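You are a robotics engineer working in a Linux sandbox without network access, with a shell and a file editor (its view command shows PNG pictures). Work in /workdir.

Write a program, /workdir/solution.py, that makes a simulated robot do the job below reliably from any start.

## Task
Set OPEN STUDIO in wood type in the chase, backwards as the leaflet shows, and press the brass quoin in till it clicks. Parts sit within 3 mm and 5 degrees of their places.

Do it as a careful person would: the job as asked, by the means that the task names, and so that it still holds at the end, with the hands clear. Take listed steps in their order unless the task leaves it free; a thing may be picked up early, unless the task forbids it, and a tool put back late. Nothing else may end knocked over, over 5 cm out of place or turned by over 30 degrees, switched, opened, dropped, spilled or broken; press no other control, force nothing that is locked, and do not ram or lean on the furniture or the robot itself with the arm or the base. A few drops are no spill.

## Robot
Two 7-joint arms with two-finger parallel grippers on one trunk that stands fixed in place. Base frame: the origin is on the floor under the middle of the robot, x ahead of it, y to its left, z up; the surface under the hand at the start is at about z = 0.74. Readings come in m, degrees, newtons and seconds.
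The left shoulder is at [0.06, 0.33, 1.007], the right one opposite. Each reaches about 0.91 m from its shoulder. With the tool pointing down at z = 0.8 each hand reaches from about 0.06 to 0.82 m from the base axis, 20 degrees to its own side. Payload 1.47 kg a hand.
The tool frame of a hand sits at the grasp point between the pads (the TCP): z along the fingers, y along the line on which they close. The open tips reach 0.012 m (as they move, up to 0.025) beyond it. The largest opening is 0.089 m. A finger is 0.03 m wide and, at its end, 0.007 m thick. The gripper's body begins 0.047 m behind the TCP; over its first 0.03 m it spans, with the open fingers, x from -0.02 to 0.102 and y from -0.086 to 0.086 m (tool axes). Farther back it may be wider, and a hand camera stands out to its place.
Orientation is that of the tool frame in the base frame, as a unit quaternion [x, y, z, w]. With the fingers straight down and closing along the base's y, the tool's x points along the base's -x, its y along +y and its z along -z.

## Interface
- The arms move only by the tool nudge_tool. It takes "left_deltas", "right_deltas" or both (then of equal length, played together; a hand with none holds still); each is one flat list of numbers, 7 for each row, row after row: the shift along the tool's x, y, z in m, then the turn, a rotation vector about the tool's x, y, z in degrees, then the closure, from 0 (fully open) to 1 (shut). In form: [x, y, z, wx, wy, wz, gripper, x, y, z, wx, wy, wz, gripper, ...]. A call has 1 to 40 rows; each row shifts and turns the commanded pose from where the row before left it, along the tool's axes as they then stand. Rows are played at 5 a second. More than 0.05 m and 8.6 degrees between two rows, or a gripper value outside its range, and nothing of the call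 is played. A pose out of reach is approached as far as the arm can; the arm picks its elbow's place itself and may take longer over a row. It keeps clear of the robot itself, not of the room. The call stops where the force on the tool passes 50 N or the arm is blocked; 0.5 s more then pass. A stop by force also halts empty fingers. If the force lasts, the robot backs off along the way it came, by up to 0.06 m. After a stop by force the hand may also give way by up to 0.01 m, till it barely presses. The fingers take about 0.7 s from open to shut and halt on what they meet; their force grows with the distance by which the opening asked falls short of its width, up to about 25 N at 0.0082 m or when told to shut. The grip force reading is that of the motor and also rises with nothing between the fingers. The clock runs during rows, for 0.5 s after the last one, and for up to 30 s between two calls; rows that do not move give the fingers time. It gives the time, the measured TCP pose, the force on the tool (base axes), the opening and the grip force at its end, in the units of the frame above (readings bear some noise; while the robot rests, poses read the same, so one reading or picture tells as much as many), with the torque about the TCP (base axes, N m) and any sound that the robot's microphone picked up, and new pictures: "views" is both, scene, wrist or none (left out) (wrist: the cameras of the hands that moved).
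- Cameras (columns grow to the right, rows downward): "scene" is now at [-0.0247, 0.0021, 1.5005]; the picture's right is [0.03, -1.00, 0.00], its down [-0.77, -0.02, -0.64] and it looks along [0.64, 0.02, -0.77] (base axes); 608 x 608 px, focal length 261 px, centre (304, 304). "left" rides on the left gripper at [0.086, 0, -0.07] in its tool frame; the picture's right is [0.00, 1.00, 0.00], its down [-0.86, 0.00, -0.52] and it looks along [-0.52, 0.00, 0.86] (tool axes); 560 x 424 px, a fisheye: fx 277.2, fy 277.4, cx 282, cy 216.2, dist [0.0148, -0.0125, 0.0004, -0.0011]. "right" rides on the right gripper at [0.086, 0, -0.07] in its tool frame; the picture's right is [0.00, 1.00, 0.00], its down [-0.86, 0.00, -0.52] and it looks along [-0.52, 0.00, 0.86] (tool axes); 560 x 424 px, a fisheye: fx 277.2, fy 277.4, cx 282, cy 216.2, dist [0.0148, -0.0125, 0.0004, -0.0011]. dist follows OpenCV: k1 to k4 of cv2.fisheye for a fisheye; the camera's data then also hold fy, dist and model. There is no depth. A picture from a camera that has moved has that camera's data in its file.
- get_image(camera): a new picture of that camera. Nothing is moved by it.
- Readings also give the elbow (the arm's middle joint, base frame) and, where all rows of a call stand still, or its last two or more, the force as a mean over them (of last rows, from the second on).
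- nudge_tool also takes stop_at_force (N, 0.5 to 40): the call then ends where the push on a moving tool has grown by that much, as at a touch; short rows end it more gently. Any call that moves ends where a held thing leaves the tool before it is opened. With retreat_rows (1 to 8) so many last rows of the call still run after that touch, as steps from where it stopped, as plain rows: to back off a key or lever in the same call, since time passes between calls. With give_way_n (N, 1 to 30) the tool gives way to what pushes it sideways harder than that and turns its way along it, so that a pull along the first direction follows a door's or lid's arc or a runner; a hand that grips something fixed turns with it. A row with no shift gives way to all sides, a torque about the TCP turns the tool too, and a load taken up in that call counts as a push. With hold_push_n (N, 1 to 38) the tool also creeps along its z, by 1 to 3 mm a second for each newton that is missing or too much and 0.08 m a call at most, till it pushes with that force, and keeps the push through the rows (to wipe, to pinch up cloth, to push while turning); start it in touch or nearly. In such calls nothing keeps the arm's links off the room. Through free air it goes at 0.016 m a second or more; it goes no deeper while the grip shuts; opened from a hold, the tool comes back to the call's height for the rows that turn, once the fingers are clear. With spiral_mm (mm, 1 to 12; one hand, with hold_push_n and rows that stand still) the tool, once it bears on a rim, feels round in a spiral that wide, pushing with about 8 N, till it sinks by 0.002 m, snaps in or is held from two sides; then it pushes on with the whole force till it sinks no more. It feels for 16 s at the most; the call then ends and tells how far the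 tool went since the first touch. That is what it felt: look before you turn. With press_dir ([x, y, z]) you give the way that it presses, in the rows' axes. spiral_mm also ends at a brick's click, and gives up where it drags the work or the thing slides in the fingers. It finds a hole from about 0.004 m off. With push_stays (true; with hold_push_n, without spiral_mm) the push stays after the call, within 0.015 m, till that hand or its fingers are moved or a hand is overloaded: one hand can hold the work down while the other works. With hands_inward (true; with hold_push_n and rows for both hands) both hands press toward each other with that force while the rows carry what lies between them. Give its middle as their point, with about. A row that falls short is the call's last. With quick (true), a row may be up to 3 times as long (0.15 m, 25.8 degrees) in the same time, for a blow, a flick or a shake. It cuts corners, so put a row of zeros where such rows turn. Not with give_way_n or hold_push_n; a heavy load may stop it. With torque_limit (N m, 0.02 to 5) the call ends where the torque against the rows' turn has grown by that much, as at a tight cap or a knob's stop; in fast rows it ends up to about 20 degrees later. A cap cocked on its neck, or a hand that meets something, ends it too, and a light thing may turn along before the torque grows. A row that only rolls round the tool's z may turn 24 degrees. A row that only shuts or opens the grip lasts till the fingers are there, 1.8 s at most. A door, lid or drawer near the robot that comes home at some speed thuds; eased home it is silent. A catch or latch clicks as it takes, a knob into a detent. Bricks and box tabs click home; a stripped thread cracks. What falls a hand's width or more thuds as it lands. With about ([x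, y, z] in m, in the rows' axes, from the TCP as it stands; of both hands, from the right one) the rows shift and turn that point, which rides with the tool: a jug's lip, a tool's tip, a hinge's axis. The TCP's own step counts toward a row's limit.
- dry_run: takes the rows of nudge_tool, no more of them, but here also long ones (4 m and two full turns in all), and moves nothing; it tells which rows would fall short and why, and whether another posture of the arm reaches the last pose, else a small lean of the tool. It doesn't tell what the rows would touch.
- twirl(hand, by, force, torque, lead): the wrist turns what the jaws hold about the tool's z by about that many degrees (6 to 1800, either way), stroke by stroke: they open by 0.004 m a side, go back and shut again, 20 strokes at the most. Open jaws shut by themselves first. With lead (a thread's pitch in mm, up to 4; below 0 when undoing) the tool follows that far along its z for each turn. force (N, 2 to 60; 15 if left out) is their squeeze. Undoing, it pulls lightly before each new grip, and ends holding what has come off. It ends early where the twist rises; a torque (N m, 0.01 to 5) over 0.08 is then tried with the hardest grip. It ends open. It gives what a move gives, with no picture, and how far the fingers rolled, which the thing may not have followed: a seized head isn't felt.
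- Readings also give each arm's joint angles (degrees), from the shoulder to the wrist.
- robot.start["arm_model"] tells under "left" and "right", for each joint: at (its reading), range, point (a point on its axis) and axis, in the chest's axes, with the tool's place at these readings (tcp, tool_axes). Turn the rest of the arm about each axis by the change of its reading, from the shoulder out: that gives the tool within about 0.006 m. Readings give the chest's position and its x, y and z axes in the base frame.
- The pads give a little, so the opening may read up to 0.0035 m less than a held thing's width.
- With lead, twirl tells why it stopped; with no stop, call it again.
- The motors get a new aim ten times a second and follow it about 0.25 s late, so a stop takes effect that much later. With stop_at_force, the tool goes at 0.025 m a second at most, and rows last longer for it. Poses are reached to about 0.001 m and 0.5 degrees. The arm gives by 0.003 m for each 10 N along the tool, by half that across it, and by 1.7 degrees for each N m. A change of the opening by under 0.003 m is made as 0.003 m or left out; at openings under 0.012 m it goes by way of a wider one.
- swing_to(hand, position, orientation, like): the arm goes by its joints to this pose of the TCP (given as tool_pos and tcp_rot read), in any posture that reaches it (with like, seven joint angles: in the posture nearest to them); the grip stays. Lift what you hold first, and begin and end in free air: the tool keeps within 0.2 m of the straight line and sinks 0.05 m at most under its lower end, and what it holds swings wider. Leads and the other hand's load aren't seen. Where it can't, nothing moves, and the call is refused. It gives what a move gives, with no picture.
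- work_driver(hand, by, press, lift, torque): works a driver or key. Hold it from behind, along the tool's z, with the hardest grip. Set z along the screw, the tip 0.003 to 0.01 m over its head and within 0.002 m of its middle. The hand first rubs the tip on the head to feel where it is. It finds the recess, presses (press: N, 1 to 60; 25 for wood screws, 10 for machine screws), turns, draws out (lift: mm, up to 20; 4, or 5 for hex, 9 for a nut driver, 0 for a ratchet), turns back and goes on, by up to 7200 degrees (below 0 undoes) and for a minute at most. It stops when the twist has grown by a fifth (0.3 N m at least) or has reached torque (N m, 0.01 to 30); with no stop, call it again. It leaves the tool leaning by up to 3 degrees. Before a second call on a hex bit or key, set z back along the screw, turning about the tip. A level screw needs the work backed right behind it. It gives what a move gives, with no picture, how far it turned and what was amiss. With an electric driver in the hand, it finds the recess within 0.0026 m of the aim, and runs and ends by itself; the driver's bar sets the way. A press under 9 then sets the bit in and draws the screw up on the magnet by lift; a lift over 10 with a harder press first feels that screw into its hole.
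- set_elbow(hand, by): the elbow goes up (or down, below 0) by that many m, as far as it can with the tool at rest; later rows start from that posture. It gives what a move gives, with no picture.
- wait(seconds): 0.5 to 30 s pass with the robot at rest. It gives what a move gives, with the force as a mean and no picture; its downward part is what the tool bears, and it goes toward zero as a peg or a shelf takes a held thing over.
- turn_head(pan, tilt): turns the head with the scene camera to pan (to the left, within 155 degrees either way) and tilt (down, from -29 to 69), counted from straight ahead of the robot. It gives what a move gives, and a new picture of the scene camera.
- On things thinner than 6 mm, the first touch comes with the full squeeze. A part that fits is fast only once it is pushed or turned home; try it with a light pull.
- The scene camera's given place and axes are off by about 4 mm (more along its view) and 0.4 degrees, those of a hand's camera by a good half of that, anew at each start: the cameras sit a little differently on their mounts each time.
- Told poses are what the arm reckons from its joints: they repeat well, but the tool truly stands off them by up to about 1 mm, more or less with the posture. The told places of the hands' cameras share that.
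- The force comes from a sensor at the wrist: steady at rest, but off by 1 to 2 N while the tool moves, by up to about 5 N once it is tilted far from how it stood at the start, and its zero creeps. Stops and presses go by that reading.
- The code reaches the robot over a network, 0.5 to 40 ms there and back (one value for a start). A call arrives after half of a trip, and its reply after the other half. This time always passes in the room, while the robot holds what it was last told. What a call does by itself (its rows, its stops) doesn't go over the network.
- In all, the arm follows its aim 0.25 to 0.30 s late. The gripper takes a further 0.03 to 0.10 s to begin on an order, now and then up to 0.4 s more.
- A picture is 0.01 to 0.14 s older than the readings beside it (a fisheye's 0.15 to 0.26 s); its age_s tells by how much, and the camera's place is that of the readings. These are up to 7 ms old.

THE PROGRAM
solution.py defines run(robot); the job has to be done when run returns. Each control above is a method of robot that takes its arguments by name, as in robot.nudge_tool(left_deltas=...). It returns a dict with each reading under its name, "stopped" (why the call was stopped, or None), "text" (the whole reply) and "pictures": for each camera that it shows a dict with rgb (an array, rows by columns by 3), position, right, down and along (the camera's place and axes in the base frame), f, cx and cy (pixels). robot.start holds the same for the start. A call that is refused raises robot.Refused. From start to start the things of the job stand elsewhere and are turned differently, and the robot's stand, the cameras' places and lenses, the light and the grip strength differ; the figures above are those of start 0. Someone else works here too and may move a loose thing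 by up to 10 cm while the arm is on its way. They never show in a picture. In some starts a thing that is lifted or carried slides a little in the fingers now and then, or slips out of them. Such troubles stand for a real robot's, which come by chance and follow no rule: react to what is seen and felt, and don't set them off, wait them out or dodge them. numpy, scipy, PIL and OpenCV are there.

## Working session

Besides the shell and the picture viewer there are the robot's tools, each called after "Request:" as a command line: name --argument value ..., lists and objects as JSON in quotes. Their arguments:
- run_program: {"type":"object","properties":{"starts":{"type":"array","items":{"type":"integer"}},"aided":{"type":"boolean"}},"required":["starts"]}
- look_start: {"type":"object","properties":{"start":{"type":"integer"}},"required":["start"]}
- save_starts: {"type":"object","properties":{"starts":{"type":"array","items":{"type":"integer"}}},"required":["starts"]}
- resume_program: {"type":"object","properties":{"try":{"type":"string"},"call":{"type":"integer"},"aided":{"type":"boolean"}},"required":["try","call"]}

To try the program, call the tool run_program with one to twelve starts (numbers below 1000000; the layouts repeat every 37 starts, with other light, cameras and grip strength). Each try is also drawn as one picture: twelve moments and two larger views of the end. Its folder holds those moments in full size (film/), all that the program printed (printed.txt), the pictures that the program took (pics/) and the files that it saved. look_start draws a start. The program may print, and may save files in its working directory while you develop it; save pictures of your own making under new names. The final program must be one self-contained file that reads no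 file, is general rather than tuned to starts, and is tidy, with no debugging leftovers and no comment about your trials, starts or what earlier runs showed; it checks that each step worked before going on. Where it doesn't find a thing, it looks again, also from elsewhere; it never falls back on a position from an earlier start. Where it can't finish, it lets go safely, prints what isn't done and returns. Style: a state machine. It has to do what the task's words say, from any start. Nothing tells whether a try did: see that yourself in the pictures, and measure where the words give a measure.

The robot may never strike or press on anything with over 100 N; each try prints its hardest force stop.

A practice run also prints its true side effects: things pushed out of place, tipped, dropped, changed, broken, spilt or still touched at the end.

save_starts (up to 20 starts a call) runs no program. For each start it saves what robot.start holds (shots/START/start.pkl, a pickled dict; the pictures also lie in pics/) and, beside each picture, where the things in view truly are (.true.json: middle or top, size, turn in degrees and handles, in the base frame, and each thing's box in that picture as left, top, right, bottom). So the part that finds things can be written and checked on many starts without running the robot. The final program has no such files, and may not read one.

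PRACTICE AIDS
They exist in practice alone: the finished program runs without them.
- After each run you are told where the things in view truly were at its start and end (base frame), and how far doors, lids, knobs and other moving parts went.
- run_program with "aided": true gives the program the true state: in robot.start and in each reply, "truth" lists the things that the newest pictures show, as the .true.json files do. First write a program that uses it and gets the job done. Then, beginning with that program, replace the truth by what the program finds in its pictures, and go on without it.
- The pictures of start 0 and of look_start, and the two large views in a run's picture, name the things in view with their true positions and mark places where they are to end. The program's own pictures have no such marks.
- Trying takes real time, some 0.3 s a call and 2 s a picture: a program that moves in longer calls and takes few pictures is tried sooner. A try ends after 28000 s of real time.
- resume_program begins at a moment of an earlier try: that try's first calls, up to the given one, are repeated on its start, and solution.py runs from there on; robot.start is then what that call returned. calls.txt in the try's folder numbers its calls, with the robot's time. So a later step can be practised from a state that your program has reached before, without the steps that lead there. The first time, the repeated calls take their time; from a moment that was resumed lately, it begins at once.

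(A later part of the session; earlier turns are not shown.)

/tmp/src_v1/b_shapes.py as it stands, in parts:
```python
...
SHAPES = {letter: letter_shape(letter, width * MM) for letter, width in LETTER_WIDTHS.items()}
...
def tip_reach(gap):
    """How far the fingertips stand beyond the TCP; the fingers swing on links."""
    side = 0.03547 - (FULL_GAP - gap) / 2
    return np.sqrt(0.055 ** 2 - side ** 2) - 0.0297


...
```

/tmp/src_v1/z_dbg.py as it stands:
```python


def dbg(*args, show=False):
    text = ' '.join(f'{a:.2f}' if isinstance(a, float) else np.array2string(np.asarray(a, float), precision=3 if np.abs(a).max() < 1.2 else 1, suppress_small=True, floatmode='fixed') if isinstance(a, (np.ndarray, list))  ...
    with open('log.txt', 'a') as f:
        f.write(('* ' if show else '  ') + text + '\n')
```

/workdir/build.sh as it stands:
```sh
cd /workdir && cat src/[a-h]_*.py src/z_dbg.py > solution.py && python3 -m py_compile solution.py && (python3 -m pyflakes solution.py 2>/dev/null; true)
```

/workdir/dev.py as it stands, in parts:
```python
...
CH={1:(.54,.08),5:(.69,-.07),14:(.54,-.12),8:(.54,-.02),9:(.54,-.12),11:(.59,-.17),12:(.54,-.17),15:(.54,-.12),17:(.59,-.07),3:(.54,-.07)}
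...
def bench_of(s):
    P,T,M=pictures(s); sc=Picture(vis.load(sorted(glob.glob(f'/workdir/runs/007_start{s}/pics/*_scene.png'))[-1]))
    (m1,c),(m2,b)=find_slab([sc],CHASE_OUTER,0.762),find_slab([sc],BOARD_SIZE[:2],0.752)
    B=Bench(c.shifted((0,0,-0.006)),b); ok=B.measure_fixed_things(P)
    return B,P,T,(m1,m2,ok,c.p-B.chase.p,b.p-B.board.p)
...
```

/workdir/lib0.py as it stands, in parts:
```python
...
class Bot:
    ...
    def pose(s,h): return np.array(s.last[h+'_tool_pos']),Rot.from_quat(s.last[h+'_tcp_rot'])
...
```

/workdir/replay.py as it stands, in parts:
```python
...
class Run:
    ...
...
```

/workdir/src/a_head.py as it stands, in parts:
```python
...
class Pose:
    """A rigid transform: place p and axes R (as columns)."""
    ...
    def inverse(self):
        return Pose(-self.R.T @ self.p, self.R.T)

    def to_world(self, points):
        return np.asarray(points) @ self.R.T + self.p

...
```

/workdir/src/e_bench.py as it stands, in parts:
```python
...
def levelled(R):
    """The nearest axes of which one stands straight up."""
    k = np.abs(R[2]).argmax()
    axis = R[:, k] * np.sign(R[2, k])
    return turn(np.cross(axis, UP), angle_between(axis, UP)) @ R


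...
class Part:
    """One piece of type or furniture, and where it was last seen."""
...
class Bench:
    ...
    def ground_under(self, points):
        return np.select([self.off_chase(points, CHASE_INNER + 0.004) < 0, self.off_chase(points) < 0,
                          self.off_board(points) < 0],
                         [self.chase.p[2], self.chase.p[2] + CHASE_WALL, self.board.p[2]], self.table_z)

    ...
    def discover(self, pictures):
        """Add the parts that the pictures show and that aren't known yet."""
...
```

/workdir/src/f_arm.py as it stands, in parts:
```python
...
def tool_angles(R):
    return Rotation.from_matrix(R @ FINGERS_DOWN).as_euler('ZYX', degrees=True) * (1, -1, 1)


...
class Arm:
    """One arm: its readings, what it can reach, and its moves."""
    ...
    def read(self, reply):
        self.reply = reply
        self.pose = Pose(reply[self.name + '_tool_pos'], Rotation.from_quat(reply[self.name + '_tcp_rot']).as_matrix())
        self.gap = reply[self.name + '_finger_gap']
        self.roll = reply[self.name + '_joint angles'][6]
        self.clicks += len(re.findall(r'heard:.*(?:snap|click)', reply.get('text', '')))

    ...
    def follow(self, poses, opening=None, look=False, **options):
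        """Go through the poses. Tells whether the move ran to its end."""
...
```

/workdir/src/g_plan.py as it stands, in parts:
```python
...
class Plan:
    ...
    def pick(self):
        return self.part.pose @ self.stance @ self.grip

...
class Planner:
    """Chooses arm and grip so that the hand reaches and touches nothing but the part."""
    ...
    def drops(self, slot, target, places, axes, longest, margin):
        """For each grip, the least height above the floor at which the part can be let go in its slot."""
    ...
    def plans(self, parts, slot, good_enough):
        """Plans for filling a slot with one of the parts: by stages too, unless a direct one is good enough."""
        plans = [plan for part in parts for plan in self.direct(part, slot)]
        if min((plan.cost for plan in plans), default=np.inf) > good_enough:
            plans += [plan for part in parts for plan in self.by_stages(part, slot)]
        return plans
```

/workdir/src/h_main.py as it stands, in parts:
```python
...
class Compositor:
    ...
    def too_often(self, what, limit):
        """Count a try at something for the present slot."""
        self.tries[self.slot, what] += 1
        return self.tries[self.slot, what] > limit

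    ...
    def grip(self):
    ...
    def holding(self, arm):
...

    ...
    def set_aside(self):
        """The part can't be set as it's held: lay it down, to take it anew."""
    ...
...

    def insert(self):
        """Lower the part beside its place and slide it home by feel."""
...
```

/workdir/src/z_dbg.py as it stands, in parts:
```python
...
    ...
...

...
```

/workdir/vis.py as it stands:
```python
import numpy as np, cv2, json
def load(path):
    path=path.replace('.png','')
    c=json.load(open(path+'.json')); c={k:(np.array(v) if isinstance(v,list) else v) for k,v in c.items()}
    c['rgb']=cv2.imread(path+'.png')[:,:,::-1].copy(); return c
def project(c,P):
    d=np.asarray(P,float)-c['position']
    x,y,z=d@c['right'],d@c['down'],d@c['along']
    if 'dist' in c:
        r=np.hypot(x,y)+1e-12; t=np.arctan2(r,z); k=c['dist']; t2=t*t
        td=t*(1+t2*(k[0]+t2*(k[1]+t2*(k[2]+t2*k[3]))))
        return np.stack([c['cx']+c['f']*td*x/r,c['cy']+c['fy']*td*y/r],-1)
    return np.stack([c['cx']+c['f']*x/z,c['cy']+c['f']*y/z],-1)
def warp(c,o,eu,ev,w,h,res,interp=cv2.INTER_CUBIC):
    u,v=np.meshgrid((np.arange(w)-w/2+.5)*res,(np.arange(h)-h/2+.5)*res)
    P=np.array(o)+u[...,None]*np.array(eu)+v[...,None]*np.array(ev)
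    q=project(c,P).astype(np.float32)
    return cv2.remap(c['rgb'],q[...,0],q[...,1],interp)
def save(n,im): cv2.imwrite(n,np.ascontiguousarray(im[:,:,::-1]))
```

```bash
            'tip', self.plan.grip.to_world((0, 0, tip_reach(self.plan.width))) * 1000, '' if self.plan.final else 'rest', show=True)
        return self.approach

    def best_plan(self, plans):
        """The cheapest plan that the arm can follow; one that has failed before costs more."""
        plans.sort(key=lambda plan: plan.cost + 0.3 * (plan.arm is not self.busy) + 2 * self.tries[self.slot, plan.manner])
        return next((plan for plan in plans[:12] if self.in_reach(plan)), None)

    def in_reach(self, plan):
        arm, down = plan.arm, plan.goal @ plan.grip
        lifted, above = plan.pick.shifted(0.04 * UP), down.shifted(0.03 * UP)
        self.make_way(arm)
        ok = arm.can_follow(self.way(arm, arm.pose, plan.hover) + [plan.pick] + self.way(arm, lifted, above) + [down])
        if not ok:
            dbg('not in reach', arm.name, tool_angles(plan.pick.R), tool_angles(down.R), show=True)
        return ok

    # ---- states: taking a part

    def approach(self):
        """Hover over the part and look at it again; it may have been moved."""
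        plan, bench = self.plan, self.bench
        if not self.travel(plan.arm, plan.hover, plan.opening, look=True):
            dbg('stopped', plan.arm.reply['stopped'], show=True)
            return self.failed()
        picture = self.photo(plan.arm)
        before = plan.part
        part = bench.look_closer(before, picture)
        bench.forget_missing([picture])
        bench.discover([picture])
        if part is None:
            dbg('not there', show=True)
            self.spot = before.pose.p
            return self.look_around
        if part.kind in SAME_BOTH_WAYS and part.pose.R[:, 1] @ before.pose.R[:, 1] < 0:
            part.pose = part.pose @ Pose((0, 0, 0), turn(UP, 180))
        plan.part = part
        moved = before.pose.inverse() @ part.pose
        dbg('seen', part.kind, moved.p * 1000, moved.yaw, part.pose.tilt, part.colour, part.edges)
        room = clearance(*stacked([plan.pick]), hand_boxes(plan.width, plan.opening),
                         self.planner.obstacles(part.pose.p, but=part))[0]
        if part.kind != before.kind or np.linalg.norm(moved.p) > 0.008 or np.trace(moved.R) < 2.97 or room < 0.3 * MM:
            return self.choose
        return self.grip

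    def failed(self):
        """Note that the plan didn't work, so that another gets its turn."""
        self.tries[self.slot, self.plan.manner] += 1
        return self.choose

    def grip(self):
        plan, arm = self.plan, self.plan.arm
        above = plan.pick @ Pose((0, 0, -0.025))
        arm.follow(line(arm.pose, above, 0.005) + line(above, plan.pick, 0.004) + [plan.pick], stop_at_force=5)
        dbg('at pick', plan.pick.to_local(arm.pose.p) * 1000, arm.reply['stopped'] or '')
        if np.linalg.norm(arm.pose.p - plan.pick.p) > 2.5 * MM:
            dbg('met something', plan.pick.to_local(arm.pose.p) * 1000, show=True)
            self.back_out(arm)
            return self.failed()
        arm.set_fingers(0)
        dbg('gap', (arm.gap - plan.width) * 1000, arm.reply[arm.name + '_contact_force'])
        if not self.holding(arm):
            dbg('missed', arm.gap * 1000, show=True)
            arm.set_fingers(max(plan.opening, arm.gap + 0.006))
            self.back_out(arm)
            return self.failed()
        self.held = arm.pose.inverse() @ plan.part.pose @ plan.stance
        self.held.p[1] = 0
        self.bench.loose.remove(plan.part)
        if not arm.follow([arm.pose.shifted(d * UP) for d in (0.003, 0.012, 0.025, 0.04)]) or not self.holding(arm):
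            return self.recover
        return self.carry if plan.final else self.lay_down

    def holding(self, arm):
        return -5 * MM < arm.gap - self.plan.width < (4 if self.plan.final else 7) * MM

    def recover(self):
        """A move with a part in hand went wrong: lay the part down if it's still there, else look where it fell."""
        arm = self.plan.arm
        dbg('lost', arm.reply['stopped'], arm.gap, show=True)
        self.tries[self.slot, self.plan.manner] += 0.3
        arm.follow([arm.pose.shifted(0.005 * UP), arm.pose.shifted(0.02 * UP)])
        if arm.gap > 6 * MM and not self.too_often('recover', 4):
            return self.set_aside
        self.held, self.spot = None, arm.pose.to_world((0, 0, 0.03))
        arm.follow([arm.pose], FULL_GAP)
        return self.look_around

    def bring(self, arm, end, look=False):
        """Carry the part to a pose, in short legs so that a fall is noticed near its place."""
        poses = self.way(arm, arm.pose, end)
        legs = -(-len(poses) // 6)
        for leg, some in enumerate(np.array_split(np.arange(len(poses)), legs), 1):
            if not arm.follow([poses[k] for k in some], look=look and leg == legs) or not self.holding(arm):
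                return False
        return True

    # ---- states: putting a part down

    def lay_down(self):
        """Lay the part on a free spot, to take it anew from there."""
        plan, arm, bench = self.plan, self.plan.arm, self.bench
        down = plan.goal @ self.held.inverse()
        if not self.bring(arm, down.shifted(0.04 * UP)):
            return self.recover
        near = down.shifted(0.014 * UP)
        arm.follow(line(arm.pose, near, 0.005) + line(near, down.shifted(-1.5 * MM * UP), 0.0015), stop_at_force=3)
        dbg('laid', (arm.pose.p - down.p) * 1000)
        arm.set_fingers(max(arm.gap, plan.width) + 0.014)
        self.held = None
        self.back_out(arm, look=True)
        picture = self.photo(arm)
        expected = Part(plan.part.kind, bench.laid_flat(plan.part.shape, plan.goal, plan.goal.p + UP))
        bench.loose.append(expected)
        if bench.look_closer(expected, picture) is None:
            self.spot = expected.pose.p
            return self.look_around
        return self.choose

    def set_aside(self):
        """The part can't be set as it's held: lay it down, to take it anew."""
        plan = self.plan
        posture = max(FACES_UP, key=lambda R: R[2] @ plan.goal.R[2])
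        rest = self.planner.rests(plan.arm, plan.part, self.held.inverse(), posture,
                                  self.planner.free_spots(plan.part, self.slot))[1]
        plan.goal, plan.final = rest or plan.part.pose, False
        return self.lay_down

    def entry(self, target):
        """Where the part is lowered: off its slot by enough to pass the parts that are set."""
        bench, slot = self.bench, self.slot
        shape = (np.zeros((1, 3)), SHAPES[slot.kind].half[None])
        ways = np.array(slot.early + slot.late)
        offsets = sorted(itertools.product(BACK_OFF + np.arange(13) * MM, repeat=len(ways)), key=sum)
        places = target.p - np.array(offsets) @ ways @ bench.chase.R.T
        room = clearance(places, np.array([target.R] * len(places)), shape, [part.box for part in bench.in_forme])
        return Pose(places[np.argmax(room > BACK_OFF - 0.8 * MM)], target.R)

    def carry(self):
        """Bring the part over its slot, and see there how it sits in the hand and where the chase is."""
        plan, arm, bench, slot = self.plan, self.plan.arm, self.bench, self.slot
        for attempt in range(5):
            plan.goal = max(self.planner.targets(slot), key=lambda pose: np.sum(pose.R * plan.goal.R))
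            above = self.entry(plan.goal).shifted(0.029 * UP) @ self.held.inverse()
            off = arm.pose.inverse() @ above
            if attempt and np.linalg.norm(off.p) < 3 * MM and np.trace(off.R) > 2.997:
                return self.insert
            if attempt and not np.isfinite(self.drop()):
                break
            done = arm.follow(line(arm.pose, above, 0.01), look=True) if attempt else self.bring(arm, above, look=True)
            if not done or not self.holding(arm):
                return self.recover
            picture = self.photo(arm, plan.width)
            part = find_in_hand(slot.kind, arm.pose @ self.held, picture)
            change = self.held.inverse() @ arm.pose.inverse() @ part.pose
            chase = bench.chase
            seen = bench.follow_chase([picture], [part.box])
            dbg('in hand', change.p * 1000, Rotation.from_matrix(change.R).as_rotvec(degrees=True), part.colour, part.edges,
                'chase', seen, chase.to_local(bench.chase.p)[:2] * 1000, bench.chase.yaw, show=not seen or not part.confirmed or np.linalg.norm(change.p) > 3 * MM)
            if not seen and not self.too_often('chase in sight', 1):
                self.set_aside()
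                bench.lost_chase = True
                return self.lay_down
            if part.edges > 0.4:
                self.held = arm.pose.inverse() @ part.pose
        self.failed()
        return self.set_aside

    def drop(self):
        """From what height the part can be let go in its slot, as it now sits in the hand."""
        grip = self.held.inverse()
        return self.planner.drops(self.slot, self.plan.goal, grip.p[None], grip.R[None],
                                  self.slot.longest_drop + 3 * MM, -1.4 * MM)[0]

    def insert(self):
        """Lower the part beside its place and slide it home by feel."""
        plan, arm, slot = self.plan, self.plan.arm, self.slot
        grip, drop = self.held.inverse(), self.drop()
        dbg('drop', drop * 1000, show=not np.isfinite(drop))
        if not np.isfinite(drop):
            return self.set_aside
        first = self.entry(plan.goal).shifted(max(drop, OVER_WALL if slot.early else 0) * UP) @ grip
        level = Pose((*first.p[:2], arm.pose.p[2] - 1 * MM), first.R)
        home = plan.goal.shifted(drop * UP) @ grip
        free = self.lower(arm, [level] + line(level, first, 0.0025))
        if free and slot.early:
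            self.slide(arm, home, slot.early)
            free = self.lower(arm, line(arm.pose, Pose((*arm.pose.p[:2], home.p[2]), home.R), 0.0015))
        if not self.holding(arm):
            return self.recover
        if not free:
            dbg('blocked', show=True)
            arm.follow([arm.pose.shifted(0.004 * UP), level])
            return self.set_aside if self.too_often('insert', 2) else self.carry
        self.slide(arm, home, slot.late)
        arm.set_fingers(plan.width + Planner.RELEASE)
        slot.part = Part(slot.kind, Pose((*arm.pose.to_world(self.held.p)[:2], plan.goal.p[2]), plan.goal.R))
        self.held, self.spot = None, plan.goal.p
        return self.check

    def lower(self, arm, poses):
        """Go down with care. Tells whether the hand got (nearly) all the way."""
        free = arm.follow(poses + poses[-1:], stop_at_force=4)
        short = arm.pose.p[2] - poses[-1].p[2]
        dbg('lower', free, self.bench.chase.R.T @ (arm.pose.p - poses[-1].p) * 1000, show=not free)
        if not free and short < 2.5 * MM:
            arm.follow([arm.pose.shifted(0.8 * MM * UP)])
        return short < 2.5 * MM

    def slide(self, arm, home, ways):
        """Slide the held part along each way till it's home or meets the parts that are."""
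        for way in ways:
            way = self.bench.chase.R @ way
            for force in (TOUCH, 1.6 * TOUCH):
                met = arm.feel(way * (max((home.p - arm.pose.p) @ way, 0) + 1.2 * MM), 0.6 * MM, force)
                dbg('slide', met, self.bench.chase.R.T @ (arm.pose.p - home.p) * 1000, arm.reply[arm.name + '_contact_force'])
                if (home.p - arm.pose.p) @ way < 1.2 * MM:
                    break

    def check(self):
        """Look whether the part stands in its place, and the others still in theirs."""
        arm, bench = self.plan.arm, self.bench
        self.back_out(arm, look=True, aside=0.045)
        pictures = [self.photo(arm)]
        seen = bench.follow_chase(pictures)
        dbg('chase', seen, bench.chase.p[:2] * 1000, bench.chase.yaw)
        return self.choose if seen and not bench.review_forme(pictures) else self.look_around

    # ---- states: locking up

    def press(self):
        """Press the quoin down with the shut fingers till it clicks."""
        arm, slot = self.plan.arm, self.bench.slots[-1]
        if self.too_often('press', 5):
            return self.stop('the quoin did not click')
        top = slot.part.pose.p + slot.part.shape.half[2] * UP
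        yaw = self.bench.chase.yaw + (0 if arm.pose.R[:, 0] @ self.bench.chase.R[:, 0] < 0 else 180)
        for tip in range(0, 35, 5):
            touch = Pose(top, turn(turn(UP, arm.bearing(top)) @ -AHEAD, tip) @ tool_axes(yaw)) @ Pose((0, 0, -tip_reach(0)))
            if arm.stretch(touch.p + 0.03 * UP, touch.R)[0] < 0.625:
                break
        self.travel(arm, touch.shifted(0.035 * UP), 0)
        arm.set_fingers(0)
        clicks = arm.clicks
        arm.follow(line(arm.pose, touch.shifted(0.008 * UP), 0.005) + line(touch.shifted(0.008 * UP), touch.shifted(-3 * MM * UP), 1 * MM), stop_at_force=4)
        dbg('touch', (arm.pose.p - touch.p) * 1000, clicks, arm.clicks, show=True)
        for force in (22, 32):
            if arm.clicks == clicks:
                arm.follow([arm.pose] * 12, hold_push_n=force, press_dir=(-UP @ arm.pose.R).tolist())
                dbg('push', force, (arm.pose.p - touch.p) * 1000, arm.reply[arm.name + '_contact_force'], arm.clicks, show=True)
        height = arm.pose.p[2] - touch.p[2]
        self.back_out(arm, look=True, aside=0.045)
        if arm.clicks == clicks:
            quoin, slot.part = slot.part, None
            quoin.pose = quoin.pose.shifted(max(height, 0) * UP)
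            self.bench.loose.append(quoin)
            return self.choose
        return self.proof

    def proof(self):
        """Read the locked forme once more."""
        bench = self.bench
        pictures = [self.photo(self.busy)]
        bench.follow_chase(pictures)
        doubts = bench.review_forme(pictures)
        for slot in bench.slots:
            local = bench.chase.inverse() @ slot.part.pose
            if slot in doubts or np.abs(local.p - slot.place).max() > 4 * MM or abs(local.R[0, 1]) > np.sin(np.radians(5)):
                self.trouble = f'the {slot.kind} does not seem to sit in its place'
        return self.withdraw

    def withdraw(self):
        self.make_way()
        print(f'Not done: {self.trouble}.' if self.trouble else 'The forme is set and the quoin has clicked.')


def run(robot):
    Compositor(dbg_robot(robot)).run()
E
python3 - <<'E'
def sub(path, old, new, count=1):
    s=open(path).read()
    assert old in s, (path, old[:60])
    open(path,'w').write(s.replace(old,new,count))
sub('/workdir/src/f_arm.py','''    def picture(self, gap=None):
        """The picture that came with the last move."""
        if self.name not in self.reply.get('pictures', {}):
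            self.follow([self.pose], look=True)
        return HandPicture(self.reply['pictures'][self.name], self.pose, gap or self.gap, self.mount)''',
'''    def shot(self):
        """The picture that came with the last move, or a new one, and the tool's pose for it."""
        if self.name not in self.reply.get('pictures', {}) or self.reply['stopped']:
            self.follow([self.pose], look=True)
        return self.reply['pictures'][self.name], self.pose''')
sub('/workdir/src/h_main.py','picture = arm.picture(gap)','picture = HandPicture(*arm.shot(), gap or arm.gap, arm.mount)')
sub('/workdir/src/e_bench.py','def follow_chase(self, picture, boxes=()):','def follow_chase(self, pictures, boxes=()):')
sub('/workdir/src/e_bench.py','''fit(CHASE, self.chase, [picture], (0.005, 0.005, 1e-5, 0.01, 0.01, 2), reaches, boxes)
            support, count = edge_support(CHASE, chase, [picture], boxes)''','''fit(CHASE, self.chase, pictures, (0.005, 0.005, 1e-5, 0.01, 0.01, 2), reaches, boxes)
            support, count = edge_support(CHASE, chase, pictures, boxes)
            dbg('  follow', support, count)''')
sub('/workdir/src/e_bench.py','''        self.random = np''','''        self.lost_chase = False
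        self.random = np''')
sub('/workdir/src/e_bench.py','''        self.board, self.survey = board, pictures''','''        self.board, self.survey, self.lost_chase = board, pictures, False''')
sub('/workdir/src/h_main.py','''        if slot is None:
            return self.press
''','''        if slot is None:
            return self.press
        if bench.lost_chase:
            return self.survey
''')
E
cat > src/z_dbg.py <<'E'


import pickle, os, time


def dbg(*args, show=False):
    text = ' '.join(f'{a:.2f}' if isinstance(a, (float, np.floating)) else np.array2string(np.asarray(a, float), precision=3 if np.abs(a).max() < 1.2 else 1, suppress_small=True, floatmode='fixed') if isinstance(a, (np.ndarray, list)) else str(a) for a in args)
    with open('log.txt', 'a') as f:
        f.write(('* ' if show else '  ') + text + '\n')


def encode(o, memo):
    if isinstance(o, (Recorder,)):
        return ('@', 'robot')
    if isinstance(o, Shape):
        return ('@', 'shape', next(k for k, v in SHAPES.items() if v is o))
    if isinstance(o, np.random.Generator):
        return ('@', 'rng')
    if isinstance(o, (Pose, Part, Slot, Plan, Arm, Bench, Planner, Compositor, HandPicture)):
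        if id(o) in memo:
            return ('@', 'ref', id(o))
        memo[id(o)] = o
        d = dict(o.__dict__)
        if isinstance(o, HandPicture):
            d = dict(args=o.args, standard=getattr(o, 'standard', None))
        return ('@', 'obj', id(o), type(o).__name__, encode(d, memo))
    if isinstance(o, dict):
        return ('@', type(o).__name__, [(encode(k, memo), encode(v, memo)) for k, v in o.items() if not (isinstance(k, str) and k == 'rgb')])
    if isinstance(o, (list, tuple)):
        return ('@', 'list' if isinstance(o, list) else 'tuple', [encode(v, memo) for v in o])
    if isinstance(o, np.ndarray):
        return ('@', 'array', o.tolist())
    if isinstance(o, np.generic):
        return o.item()
    return o


def decode(o, memo, robot, load):
    if not (isinstance(o, tuple) and o and o[0] == '@'):
        return o
    d = lambda v: decode(v, memo, robot, load)
    tag = o[1]
    if tag == 'robot': return robot
    if tag == 'shape': return SHAPES[o[2]]
    if tag == 'rng': return np.random.default_rng(0)
    if tag == 'ref': return memo[o[2]]
    if tag == 'array': return np.array(o[2])
    if tag == 'list': return [d(v) for v in o[2]]
    if tag == 'tuple': return tuple(d(v) for v in o[2])
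    if tag == 'obj':
        cls = globals()[o[3]]
        x = memo[o[2]] = cls.__new__(cls)
        fields = d(o[4])
        if cls is HandPicture:
            x.__init__(*fields['args'])
            if fields['standard'] is not None:
                x.take_standard(fields['standard'])
        else:
            x.__dict__.update(fields)
        return x
    r = {d(k): d(v) for k, v in o[2]}
    if 'file' in r:
        r['rgb'] = load(r['file'])
    return collections.Counter(r) if tag == 'Counter' else r


_init, _standard = HandPicture.__init__, HandPicture.take_standard
def _init2(self, *args):
    self.args = args
    _init(self, *args)
def _standard2(self, colour):
    self.standard = colour
    _standard(self, colour)
HandPicture.__init__, HandPicture.take_standard = _init2, _standard2


class Recorder:
    def __init__(self, robot):
        self.robot, self.Refused, self.start, self.count, self.fault = robot, robot.Refused, robot.start, 0, None
        self.write('start', self.start)

    def write(self, *item):
        with open('record.pkl', 'ab') as f:
            pickle.dump((self.count, encode(item, {})), f)

    def __getattr__(self, name):
        def call(**kw):
            if self.fault:
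                kw = self.fault(name, kw)
            self.count += 1
            try:
                reply = getattr(self.robot, name)(**kw)
            except self.Refused as e:
                self.write('refused', name, kw, str(e))
                raise
            for camera, data in reply.get('pictures', {}).items():
                data['file'] = '%03d_%s' % (self.count, camera)
            self.write('call', name, kw, reply)
            if 'heard' in reply['text']:
                dbg([l for l in reply['text'].split('\n') if 'heard' in l][0], show=True)
            return reply
        return call


def dbg_robot(robot):
    return Recorder(robot)


def dbg_state(self, state):
    dbg(state.__name__, self.robot.count, '%.0fs' % time.process_time())
    self.robot.write('state', state.__name__, self)
    for hook in HOOKS:
        hook(self, state.__name__)


HOOKS = []
E
cat > replay.py <<'E'
import os; os.environ["OMP_NUM_THREADS"]=os.environ["OPENBLAS_NUM_THREADS"]="1"
import glob, json, pickle, sys, numpy as np, cv2
for f in sorted(glob.glob('/workdir/src/[a-h]_*.py'))+['/workdir/src/z_dbg.py']: exec(compile(open(f).read(),f,'exec'))
import vis
np.set_printoptions(precision=2,suppress=True,linewidth=170)
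QUIET=[False]
def dbg(*args, show=False):
    if not QUIET[0]: print(' '.join(f'{a:.2f}' if isinstance(a,(float,np.floating)) else str(np.round(a,3)) if isinstance(a,(np.ndarray,list)) else str(a) for a in args))
class End(Exception): pass
class Run:
    class Refused(Exception): pass
    def __init__(s,name):
        s.dir=glob.glob(f'/workdir/runs/{name}')[0]+'/'; s.items=[]; s.at=0
        with open(s.dir+'record.pkl','rb') as f:
            while True:
                try: s.items.append(pickle.load(f))
                except EOFError: break
    def load(s,n): return cv2.imread(s.dir+'pics/'+n+'.png')[:,:,::-1].copy()
    def states(s,name=None): return [(k,c,e[2][1]) for k,(c,e) in enumerate(s.items) if e[2][0]=='state' and name in (None,e[2][1])]
    def restore(s,k):
        s.at=k; s.count=s.items[k][0]; return decode(s.items[k][1],{},s,s.load)[2]
    def state_at(s,count,name):
        return s.restore([k for k,c,n in s.states(name) if c==count][0])
    def next(s,name):
        while True:
            s.at+=1
            if s.at>=len(s.items): raise End()
            c,e=s.items[s.at]
            if e[2][0]=='call' and e[2][1]==name: s.count=c; return decode(e,{},s,s.load)[3]
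    def nudge_tool(s,**kw): return s.next('nudge_tool')
    def turn_head(s,**kw): return s.next('turn_head')
    def swing_to(s,**kw): return s.next('swing_to')
    def dry_run(s,**kw): return {'text':''}
    def next_picture(s,C):
        while True:
            r=s.next('nudge_tool')
            if r.get('pictures'):
                arm=[a for a in C.arms if a.name in r['pictures']][0]; arm.read(r)
                return C.photo(arm,C.plan.width if C.held else None)
def draw(im,pic,shape,pose,k=1,off=(0,0),col=(0,255,0)):
    i,P=shape.edges_from(pose.to_local(pic.camera.p))
    for u,v in (pic.project(pose.to_world(P))-off+0.5)*k-0.5: cv2.circle(im,(int(round(u)),int(round(v))),1 if k>2 else 0,col,-1)
def overlay(pic,parts,k=2,box=(0,0,560,424),extra=()):
    x0,y0,x1,y1=box; im=cv2.resize(pic.rgb[y0:y1,x0:x1],None,fx=k,fy=k,interpolation=cv2.INTER_CUBIC)
    for p in parts: draw(im,pic,p.shape,p.pose,k,(x0,y0))
    for sh,po in extra: draw(im,pic,sh,po,k,(x0,y0),(0,255,255))
    return im
E
sh build.sh; sed -i 's/find_slab(sc,/find_slab([sc],/g' dev.py; echo 'def dbg(*a,**k): pass' >> dev.py; cat /tmp/plan.py
```

```text
import sys,time,pickle,os; sys.path.insert(0,'/workdir')
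from dev import *
class R: start=pickle.load(open('/workdir/shots/5/start.pkl','rb'))
arms=[Arm(R,n) for n in('left','right')]
for s in map(int,sys.argv[1:]):
    B,P,T,i=bench_of(s); B.discover(P)
    for p in B.loose:
        if p.kind=='T' and p.pose.tilt>45: p.kind='S'; p.shape=SHAPES['S']
    pl=Planner(B,arms); print('start',s)
    for slot in forme():
        for n in range(4):
            t0=time.time(); plans=pl.plans([p for p in B.loose if p.kind==slot.kind],slot)
            if not plans: print('  NO PLAN',slot.kind,[p.pose.p for p in B.loose if p.kind==slot.kind]); break
            q=plans[0]; tip=q.grip.to_world((0,0,tip_reach(q.width)))*1000
            d=pl.drops(slot,q.target,q.grip.p[None],q.grip.R[None],slot.longest_drop)[0]*1000 if q.rest is None else -1
            if s==int(sys.argv[1]) or q.cost>2.5: print(f'  {slot.kind:6} {q.arm.name:5} cost {q.cost:.1f} n {len(plans)} at',q.part.pose.p[:2],'tip',tip.round(1),'ang',tool_angles(q.pick.R).round(),f'open {(q.opening-q.width)*1000:.0f} drop {d:.1f} t {time.time()-t0:.1f}', '' if q.rest is None else ('REST',q.rest.p[:2],round(q.rest.tilt),tool_angles(q.rest.R@q.grip.R).round()))
            B.loose.remove(q.part)
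            if q.rest is None: B.in_forme.append(Part(slot.kind,q.target)); break
            r=levelled(q.rest.R); B.loose.append(Part(slot.kind,Pose((*q.rest.p[:2],B.ground_under(q.rest.p)+abs(r[2])@q.part.shape.half),r)))
```

```bash
cd /workdir && python3 - <<'E'
def sub(path, old, new, count=1):
    s=open(path).read()
    assert old in s, (path, old[:60])
    open(path,'w').write(s.replace(old,new,count))
p='/workdir/src/h_main.py'
sub(p,"""        self.held, self.spot = None, arm.pose.to_world((0, 0, 0.03))
""","""        self.held = None
""")
sub(p,"""            if not arm.follow([poses[k] for k in some], look=look and leg == legs) or not self.holding(arm):
""","""            self.spot = (arm.pose.p + poses[some[-1]].p) / 2
            if not arm.follow([poses[k] for k in some], look=look and leg == legs) or not self.holding(arm):
""")
sub(p,"""        self.held.p[1] = 0
""","""        self.held.p[1] = 0
        self.spot = plan.part.pose.p
""")
sub(p,"""        grip, drop = self.held.inverse(), self.drop()
""","""        grip, drop, self.spot = self.held.inverse(), self.drop(), plan.goal.p
""")
sub(p,"""        self.held, self.spot = None, plan.goal.p
""","""        self.held = None
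""")
sub(p,"""            if not seen and not self.too_often('chase in sight', 1):
                self.set_aside()
                bench.lost_chase = True
                return self.lay_down
""","""            if not seen and not self.too_often('chase in sight', 1):
                bench.lost_chase = True
                return self.set_aside
""")
E
sh build.sh; cat > /tmp/plan.py <<'E'
import sys,time,pickle,os; sys.path.insert(0,'/workdir')
from dev import *
class R: start=pickle.load(open('/workdir/shots/5/start.pkl','rb'))
arms=[Arm(R,n) for n in('left','right')]
for s in map(int,sys.argv[1:]):
    B,P,T,i=bench_of(s); B.discover(P)
    for p in B.loose:
        if p.kind=='T' and p.pose.tilt>45: p.kind='S'; p.shape=SHAPES['S']
    pl=Planner(B,arms); print('start',s,i[2],(B.chase.p[:2]-CH[s])*1000,B.chase.p[2],(B.board.p-B.chase.p)*1000,len(B.loose))
    for slot in B.slots:
        for n in range(4):
            t0=time.time(); plans=sorted(pl.plans([p for p in B.loose if p.kind==slot.kind],slot,5),key=lambda p:p.cost)
            if not plans: print('  NO PLAN',slot.kind,[p.pose.p for p in B.loose if p.kind==slot.kind]); break
            q=plans[0]; tip=q.grip.to_world((0,0,tip_reach(q.width)))*1000
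            d=pl.drops(slot,q.goal,q.grip.p[None],q.grip.R[None],slot.longest_drop+.0005,.001)[0]*1000 if q.final else -1
            if s==int(sys.argv[1]) or q.cost>3.5: print(f'  {slot.kind:6} {q.arm.name:5} cost {q.cost:.1f} n {len(plans)} at',q.part.pose.p[:2],'tip',tip.round(1),'ang',tool_angles(q.pick.R).round(),f'open {(q.opening-q.width)*1000:.0f} drop {d:.1f} t {time.time()-t0:.1f}', '' if q.final else ('REST',q.goal.p[:2],round(q.goal.tilt),tool_angles(q.goal.R@q.grip.R).round()))
            B.loose.remove(q.part)
            if q.final: slot.part=Part(slot.kind,q.goal); break
            r=levelled(q.goal.R); B.loose.append(Part(slot.kind,Pose((*q.goal.p[:2],B.ground_under(q.goal.p)+abs(r[2])@q.part.shape.half),r)))
E
(python3 /tmp/plan.py 8 14 9 > /tmp/p1.txt 2>&1 &) ; python3 /tmp/plan.py 5 11 > /tmp/p2.txt 2>&1; sleep 45; cut -c1-210 /tmp/p1.txt /tmp/p2.txt
```

```text
start 5 True [0.62 0.29] 0.756169271345645 [64.9   0.15 -4.01] 15
  spacer right cost 1.6 n 4 at [ 0.75 -0.21] tip [-6.  0. -1.] ang [-101.   -0.   -0.] open 14 drop 3.8 t 1.3 
  O      right cost 1.2 n 6 at [ 0.55 -0.05] tip [-4.   0.  -1.5] ang [174.   7.  -0.] open 14 drop 3.8 t 0.9 
  P      left  cost 9.5 n 4 at [0.85 0.12] tip [-6.   0.   1.5] ang [134. -38.   0.] open 14 drop -1.0 t 0.7 ('REST', array([ 0.52, -0.28]), 0, array([130., -37.,   0.]))
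  P      right cost 2.0 n 2 at [ 0.52 -0.28] tip [-6.   0.  -1.5] ang [-50.  15.   0.] open 14 drop 5.6 t 0.3 
  E      right cost 3.1 n 1 at [0.71 0.09] tip [-10.    0.    1.5] ang [-152.  -30.    0.] open 14 drop 6.2 t 0.4 
  N      left  cost 5.8 n 13 at [0.58 0.21] tip [4. 0. 3.] ang [-142.  -37.   -0.] open 14 drop 6.2 t 1.5 
  spacer left  cost 4.5 n 1 at [0.68 0.27] tip [4. 0. 5.] ang [178. -37.  -0.] open 14 drop 7.4 t 0.1 
  stick  right cost 2.9 n 6 at [ 0.72 -0.4 ] tip [0.  0.  3.5] ang [-107.   -0.    0.] open 14 drop 12.2 t 1.9 
  S      right cost 1.5 n 4 at [0.58 0.11] tip [2.  0.  1.5] ang [-13.   0.   0.] open 14 drop 6.8 t 1.0 
  T      right cost 7.3 n 4 at [ 0.83 -0.3 ] tip [ 0.   0.  -1.5] ang [169. -23.   0.] open 14 drop -1.0 t 1.0 ('REST', array([ 0.52, -0.31]), 0, array([170., -22.,   0.]))
  T      right cost 1.5 n 2 at [ 0.52 -0.31] tip [-4.   0.   1.5] ang [170.  -0.   0.] open 14 drop 6.8 t 0.6 
  U      right cost 1.7 n 1 at [ 0.54 -0.17] tip [-4.   0.   1.5] ang [-168.   -0.    0.] open 14 drop 6.8 t 1.3 
  D      left  cost 5.7 n 17 at [0.58 0.28] tip [2.  0.  4.5] ang [-174.   15.    0.] open 14 drop 7.4 t 1.0 
  I      right cost 2.8 n 4 at [ 0.56 -0.41] tip [-12.    0.    1.5] ang [153.   0.   0.] open 14 drop 6.8 t 1.8 
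  O      right cost 2.3 n 2 at [ 0.64 -0.33] tip [-2.   0.   1.5] ang [176.  -0.  -0.] open 14 drop 6.8 t 0.6 
  stick  left  cost 5.0 n 2 at [0.78 0.26] tip [32.   0.   3.5] ang [-64.  -0.   0.] open 14 drop 12.2 t 0.8 
  quoin  right cost 9.4 n 4 at [ 0.85 -0.02] tip [ 0. -2.  4.] ang [-172.  -45.   -0.] open 14 drop -1.0 t 0.9 ('REST', array([ 0.67, -0.25]), 0, array([180., -45.,   0.]))
  quoin  right cost 1.0 n 4 at [ 0.67 -0.25] tip [0. 0. 4.] ang [-90.  -0.   0.] open 14 drop 5.0 t 3.1 
start 11 True [-1.13 -0.05] 0.7568234681344413 [63.33  1.4  -4.  ] 15
  P      left  cost 4.2 n 2 at [0.76 0.04] tip [2.  0.  1.5] ang [ 99. -30.  -0.] open 14 drop 6.2 t 0.1 
  spacer right cost 5.4 n 8 at [ 0.47 -0.34] tip [ 0.  0. -1.] ang [-173.   -0.   -0.] open 14 drop -1.0 t 1.7 ('REST', array([ 0.41, -0.47]), 0, array([-180.,   -0.,    0.]))
  D      right cost 4.2 n 4 at [0.49 0.01] tip [-10.    0.    1.5] ang [163. -35.  -0.] open 14 drop 6.8 t 0.6 
  O      right cost 7.2 n 4 at [ 0.79 -0.4 ] tip [ 0. -6.  0.] ang [165. -30.   0.] open 14 drop -1.0 t 1.3 ('REST', array([ 0.65, -0.41]), 0, array([160., -30.,   0.]))
```

```bash
cut -c1-210 /tmp/p1.txt; pgrep -fa plan.py; free -m
```

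```text
               total        used        free      shared  buff/cache   available
Mem:            3984         952        2965          13         285        3032
Swap:              0           0           0
```

```bash
sleep 20; cut -c1-210 /tmp/p1.txt; cd /workdir; sh build.sh
```

```text
start 8 True [1.39 0.02] 0.7558563105548576 [65.07 -0.33 -4.  ] 15
  spacer right cost -0.3 n 10 at [ 0.46 -0.36] tip [ 0.  0. -1.] ang [177.   0.   0.] open 14 drop 3.8 t 1.9 
  O      right cost -0.6 n 13 at [ 0.4  -0.26] tip [-2.   0.  -1.5] ang [129.  -0.  -0.] open 14 drop 2.0 t 2.1 
  P      left  cost 0.7 n 3 at [0.43 0.34] tip [-4.   0.  -1.5] ang [-177.  -20.   -6.] open 14 drop 2.0 t 0.7 
  E      right cost -0.4 n 4 at [ 0.61 -0.16] tip [-6.   0.  -1.5] ang [-68.   0.  -0.] open 14 drop 2.0 t 1.1 
  N      right cost -0.1 n 8 at [0.44 0.25] tip [-2.   0.  -1.5] ang [-143.  -13.   11.] open 14 drop 2.0 t 1.9 
  spacer left  cost 0.1 n 7 at [0.56 0.15] tip [-8.   0.  -2.5] ang [-110.   -0.    0.] open 14 drop 5.0 t 1.2 
  stick  right cost 1.9 n 6 at [ 0.55 -0.32] tip [0.  0.  3.5] ang [-85.  -0.   0.] open 14 drop 12.2 t 2.9 
  S      left  cost 1.1 n 4 at [0.55 0.36] tip [0.  0.  1.5] ang [99. -0.  0.] open 14 drop 6.8 t 2.3 
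  T      right cost 3.6 n 4 at [0.7  0.01] tip [-6.  0.  3.] ang [82.  8. -0.] open 14 drop 7.4 t 1.4 
  U      right cost 1.5 n 2 at [ 0.59 -0.29] tip [-4.   0.   1.5] ang [165.  -0.   0.] open 14 drop 6.8 t 1.7 
  D      left  cost 1.5 n 4 at [0.41 0.1 ] tip [-4.   0.   1.5] ang [104.  -0.   0.] open 14 drop 6.8 t 3.4 
  I      left  cost 2.0 n 8 at [ 0.42 -0.18] tip [12.   0.   1.5] ang [64.  0. -0.] open 14 drop 6.8 t 3.6 
  O      left  cost 1.3 n 6 at [0.54 0.2 ] tip [-2.   0.   1.5] ang [156.   0.   0.] open 14 drop 6.8 t 1.9 
  stick  left  cost 19.4 n 7 at [0.72 0.25] tip [0. 3. 0.] ang [-70.   0.   3.] open 14 drop -1.0 t 0.4 ('REST', array([0.45, 0.25]), 90, array([-90.,   0.,  -0.]))
  stick  left  cost 23.8 n 8 at [0.45 0.25] tip [0.  1.5 0. ] ang [-90.  -0.  24.] open 14 drop -1.0 t 0.7 ('REST', array([0.45, 0.25]), 90, array([-90.,  -0.,   0.]))
  stick  left  cost 23.8 n 8 at [0.45 0.25] tip [ 0.  -1.5  0. ] ang [ 90.  -0. -24.] open 14 drop -1.0 t 0.7 ('REST', array([0.45, 0.25]), 90, array([90., -0.,  0.]))
  stick  left  cost 23.8 n 8 at [0.45 0.25] tip [0.  1.5 0. ] ang [-90.  -0.  24.] open 14 drop -1.0 t 0.7 ('REST', array([0.45, 0.25]), 90, array([-90.,  -0.,   0.]))
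  quoin  right cost 0.4 n 4 at [ 0.71 -0.22] tip [0.  0.  2.5] ang [46. -0. -0.] open 14 drop 5.0 t 2.5 
start 14 True [-0.35  0.29] 0.7559413553576217 [64.71  0.14 -4.  ] 15
  S      left  cost 9.1 n 12 at [0.44 0.26] tip [ 4.   0.  -4.5] ang [171.  30.   0.] open 14 drop -1.0 t 2.8 ('REST', array([0.39, 0.18]), 20, array([ 90., -40.,  -0.]))
  D      left  cost 7.6 n 11 at [0.73 0.04] tip [ 0.  6. -0.] ang [160. -30.  -0.] open 14 drop -1.0 t 1.4 ('REST', array([0.63, 0.09]), 0, array([160., -30.,   0.]))
  quoin  right cost 5.0 n 13 at [ 0.73 -0.23] tip [-12.   0.   7.] ang [67. 15. -0.] open 14 drop 5.6 t 2.0 
start 9 True [-0.51  0.17] 0.7556281189482295 [63.72 -0.14 -4.  ] 15
  N      left  cost 5.1 n 20 at [ 0.42 -0.02] tip [ 0.   0.  -1.5] ang [-1.  0.  0.] open 14 drop -1.0 t 2.2 ('REST', array([ 0.36, -0.03]), 0, array([ 0., -0.,  0.]))
```

Request:
run_program --starts '[0,10,5,14]'

```text
start 0: the program ran to its end; ended at 643 s after 242 calls; force stops 0; side effects: none; picture: runs/009_start0/film.png
truly, at the start (base frame, m): wooden spacer middle [0.476, 0.289, 0.749], turned 68.0 degrees; letter o type middle [0.473, -0.32, 0.752], turned -79.0 degrees; letter p type middle [0.746, 0.142, 0.764], turned -171.0 degrees; letter e type middle [0.68, -0.275, 0.764], turned 33.0 degrees; letter n type middle [0.457, 0.066, 0.752], turned 35.0 degrees; wooden spacer middle [0.711, -0.069, 0.761], turned -111.0 degrees; furniture stick middle [0.651, 0.272, 0.761], turned 177.0 degrees; letter s type middle [0.436, 0.197, 0.752], turned -126.0 degrees; letter t type middle [0.675, -0.328, 0.764], turned -88.0 degrees; letter u type middle [0.528, -0.18, 0.764], turned 70.0 degrees; letter d type middle [0.438, -0.063, 0.752], turned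 -15.0 degrees; letter i type middle [0.638, -0.122, 0.764], turned 130.0 degrees; letter o type middle [0.619, 0.371, 0.764], turned 63.0 degrees; furniture stick middle [0.774, -0.191, 0.761], turned 116.0 degrees; spring quoin middle [0.766, 0.027, 0.763], turned -107.0 degrees; iron chase middle [0.59, 0.03, 0.759], turned -90.0 degrees
truly, at the end (base frame, m): wooden spacer middle [0.636, 0.097, 0.765], turned -90.0 degrees; letter o type middle [0.473, -0.32, 0.752], turned -79.0 degrees; letter p type middle [0.636, 0.016, 0.768], turned -90.0 degrees; letter e type middle [0.636, 0.042, 0.768], turned -90.0 degrees; letter n type middle [0.636, 0.071, 0.768], turned 90.0 degrees; wooden spacer middle [0.636, -0.039, 0.765], turned 90.0 degrees; furniture stick middle [0.608, 0.029, 0.765], turned 90.0 degrees; letter s type middle [0.58, -0.037, 0.768], turned 90.0 degrees; letter t type middle [0.58, -0.01, 0.768], turned -90.0 degrees; letter u type middle [0.58, 0.018, 0.768], turned -90.0 degrees; letter d type middle [0.58, 0.047, 0.768], turned -90.0 degrees; letter i type middle [0.579, 0.089, 0.763], turned 96.0 degrees; letter o type middle [0.636, -0.014, 0.768], turned 90.0 degrees; furniture stick middle [0.774, -0.191, 0.761], turned 116.0 degrees; spring quoin middle [0.766, 0.027, 0.763], turned -107.0 degrees; watercolour block middle [0.53, -0.5, 0.748], turned -105.0 degrees
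Not done: no way to take the I.

start 10: the program ran to its end; ended at 560 s after 221 calls; force stops 0; side effects: none; picture: runs/009_start10/film.png
truly, at the start (base frame, m): wooden spacer middle [0.473, 0.345, 0.761], turned -101.0 degrees; letter o type middle [0.389, -0.176, 0.752], turned -36.0 degrees; letter p type middle [0.48, 0.163, 0.764], turned -30.0 degrees; letter e type middle [0.702, -0.104, 0.764], turned -55.0 degrees; letter n type middle [0.421, 0.133, 0.752], turned 175.0 degrees; wooden spacer middle [0.415, -0.044, 0.749], turned 71.0 degrees; furniture stick middle [0.616, 0.233, 0.761], turned 30.0 degrees; letter s type middle [0.427, 0.298, 0.752], turned 128.0 degrees; letter t type middle [0.691, 0.003, 0.764], turned -86.0 degrees; letter u type middle [0.658, -0.288, 0.764], turned -21.0 degrees; letter d type middle [0.413, 0.009, 0.752], turned -12.0 degrees; letter i type middle [0.492, -0.175, 0.764], turned -47.0 degrees; letter o type middle [0.717, 0.062, 0.764], turned -93.0 degrees; furniture stick middle [0.553, -0.377, 0.761], turned -17.0 degrees; spring quoin middle [0.397, -0.108, 0.751], turned 2.0 degrees; iron chase middle [0.54, -0.02, 0.759], turned -90.0 degrees
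truly, at the end (base frame, m): wooden spacer middle [0.586, -0.089, 0.765], turned 90.0 degrees; letter o type middle [0.586, -0.064, 0.768], turned 90.0 degrees; letter p type middle [0.586, -0.034, 0.768], turned -90.0 degrees; letter e type middle [0.586, -0.008, 0.768], turned -90.0 degrees; letter n type middle [0.586, 0.021, 0.768], turned -90.0 degrees; wooden spacer middle [0.586, 0.048, 0.765], turned -90.0 degrees; furniture stick middle [0.502, -0.02, 0.765], turned -90.0 degrees; letter s type middle [0.53, -0.087, 0.768], turned 90.0 degrees; letter t type middle [0.53, -0.06, 0.768], turned -90.0 degrees; letter u type middle [0.53, -0.032, 0.768], turned -90.0 degrees; letter d type middle [0.53, -0.003, 0.768], turned -90.0 degrees; letter i type middle [0.53, 0.019, 0.768], turned -90.0 degrees; letter o type middle [0.53, 0.042, 0.768], turned 90.0 degrees; furniture stick middle [0.558, -0.02, 0.765], turned 90.0 degrees; spring quoin middle [0.484, -0.02, 0.767], turned -89.0 degrees; watercolour block middle [0.48, -0.55, 0.748], turned -105.0 degrees
The forme is set and the quoin has clicked.

start 5: the program ran to its end; ended at 598 s after 283 calls; force stops 0; side effects: none; picture: runs/009_start5/film.png
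truly, at the start (base frame, m): wooden spacer middle [0.682, 0.267, 0.761], turned -2.0 degrees; letter o type middle [0.636, -0.33, 0.764], turned 176.0 degrees; letter p type middle [0.854, 0.116, 0.764], turned 134.0 degrees; letter e type middle [0.71, 0.089, 0.764], turned -152.0 degrees; letter n type middle [0.575, 0.215, 0.752], turned -141.0 degrees; wooden spacer middle [0.745, -0.214, 0.761], turned -101.0 degrees; furniture stick middle [0.776, 0.262, 0.761], turned 116.0 degrees; letter s type middle [0.577, 0.105, 0.752], turned -13.0 degrees; letter t type middle [0.829, -0.304, 0.764], turned 169.0 degrees; letter u type middle [0.544, -0.166, 0.752], turned 12.0 degrees; letter d type middle [0.575, 0.276, 0.752], turned -173.0 degrees; letter i type middle [0.555, -0.414, 0.752], turned -27.0 degrees; letter o type middle [0.548, -0.046, 0.752], turned -6.0 degrees; furniture stick middle [0.717, -0.403, 0.761], turned 73.0 degrees; spring quoin middle [0.852, -0.025, 0.763], turned 98.0 degrees; iron chase middle [0.69, -0.07, 0.759], turned -90.0 degrees
truly, at the end (base frame, m): wooden spacer middle [0.667, 0.2, 0.761], turned -10.0 degrees; letter o type middle [0.736, -0.113, 0.768], turned 90.0 degrees; letter p type middle [0.736, -0.084, 0.768], turned -90.0 degrees; letter e type middle [0.736, -0.057, 0.768], turned -90.0 degrees; letter n type middle [0.736, -0.027, 0.768], turned 90.0 degrees; wooden spacer middle [0.736, -0.139, 0.765], turned -90.0 degrees; furniture stick middle [0.776, 0.262, 0.761], turned 116.0 degrees; letter s type middle [0.577, 0.105, 0.752], turned -13.0 degrees; letter t type middle [0.829, -0.304, 0.764], turned 169.0 degrees; letter u type middle [0.544, -0.166, 0.752], turned 12.0 degrees; letter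 d type middle [0.575, 0.276, 0.752], turned -173.0 degrees; letter i type middle [0.555, -0.414, 0.752], turned -27.0 degrees; letter o type middle [0.548, -0.046, 0.752], turned -6.0 degrees; furniture stick middle [0.717, -0.403, 0.761], turned 73.0 degrees; spring quoin middle [0.852, -0.025, 0.763], turned 98.0 degrees; watercolour block middle [0.63, -0.6, 0.748], turned -105.0 degrees
Not done: the spacer could not be set.

start 14: the program ran to its end; ended at 768 s after 299 calls; force stops 0; side effects: none; picture: runs/009_start14/film.png
truly, at the start (base frame, m): wooden spacer middle [0.655, 0.121, 0.761], turned 29.0 degrees; letter o type middle [0.442, -0.366, 0.76], turned -122.0 degrees; letter p type middle [0.555, 0.134, 0.764], turned 154.0 degrees; letter e type middle [0.675, -0.329, 0.764], turned -10.0 degrees; letter n type middle [0.544, 0.277, 0.764], turned 131.0 degrees; wooden spacer middle [0.622, -0.471, 0.761], turned -178.0 degrees; furniture stick middle [0.643, 0.235, 0.761], turned 112.0 degrees; letter s type middle [0.432, 0.256, 0.753], turned -16.0 degrees; letter t type middle [0.534, -0.325, 0.764], turned 1.0 degrees; letter u type middle [0.679, -0.04, 0.764], turned 20.0 degrees; letter d type middle [0.731, 0.044, 0.764], turned 70.0 degrees; letter i type middle [0.458, -0.293, 0.764], turned -6.0 degrees; letter o type middle [0.397, -0.067, 0.752], turned 177.0 degrees; furniture stick middle [0.449, -0.459, 0.76], turned -177.0 degrees; spring quoin middle [0.734, -0.225, 0.763], turned -113.0 degrees; iron chase middle [0.54, -0.12, 0.759], turned -90.0 degrees
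truly, at the end (base frame, m): wooden spacer middle [0.586, -0.052, 0.765], turned 90.0 degrees; letter o type middle [0.53, -0.057, 0.768], turned -90.0 degrees; letter p type middle [0.586, -0.134, 0.768], turned -90.0 degrees; letter e type middle [0.586, -0.107, 0.768], turned -90.0 degrees; letter n type middle [0.586, -0.079, 0.768], turned -90.0 degrees; wooden spacer middle [0.586, -0.189, 0.765], turned 90.0 degrees; furniture stick middle [0.558, -0.121, 0.765], turned -90.0 degrees; letter s type middle [0.53, -0.186, 0.768], turned 90.0 degrees; letter t type middle [0.53, -0.16, 0.768], turned -90.0 degrees; letter u type middle [0.53, -0.132, 0.768], turned -90.0 degrees; letter d type middle [0.53, -0.102, 0.768], turned -90.0 degrees; letter i type middle [0.53, -0.08, 0.768], turned 90.0 degrees; letter o type middle [0.586, -0.163, 0.768], turned -90.0 degrees; furniture stick middle [0.502, -0.12, 0.765], turned -90.0 degrees; spring quoin middle [0.484, -0.12, 0.767], turned 89.0 degrees; watercolour block middle [0.48, -0.65, 0.748], turned -105.0 degrees
The forme is set and the quoin has clicked.
```

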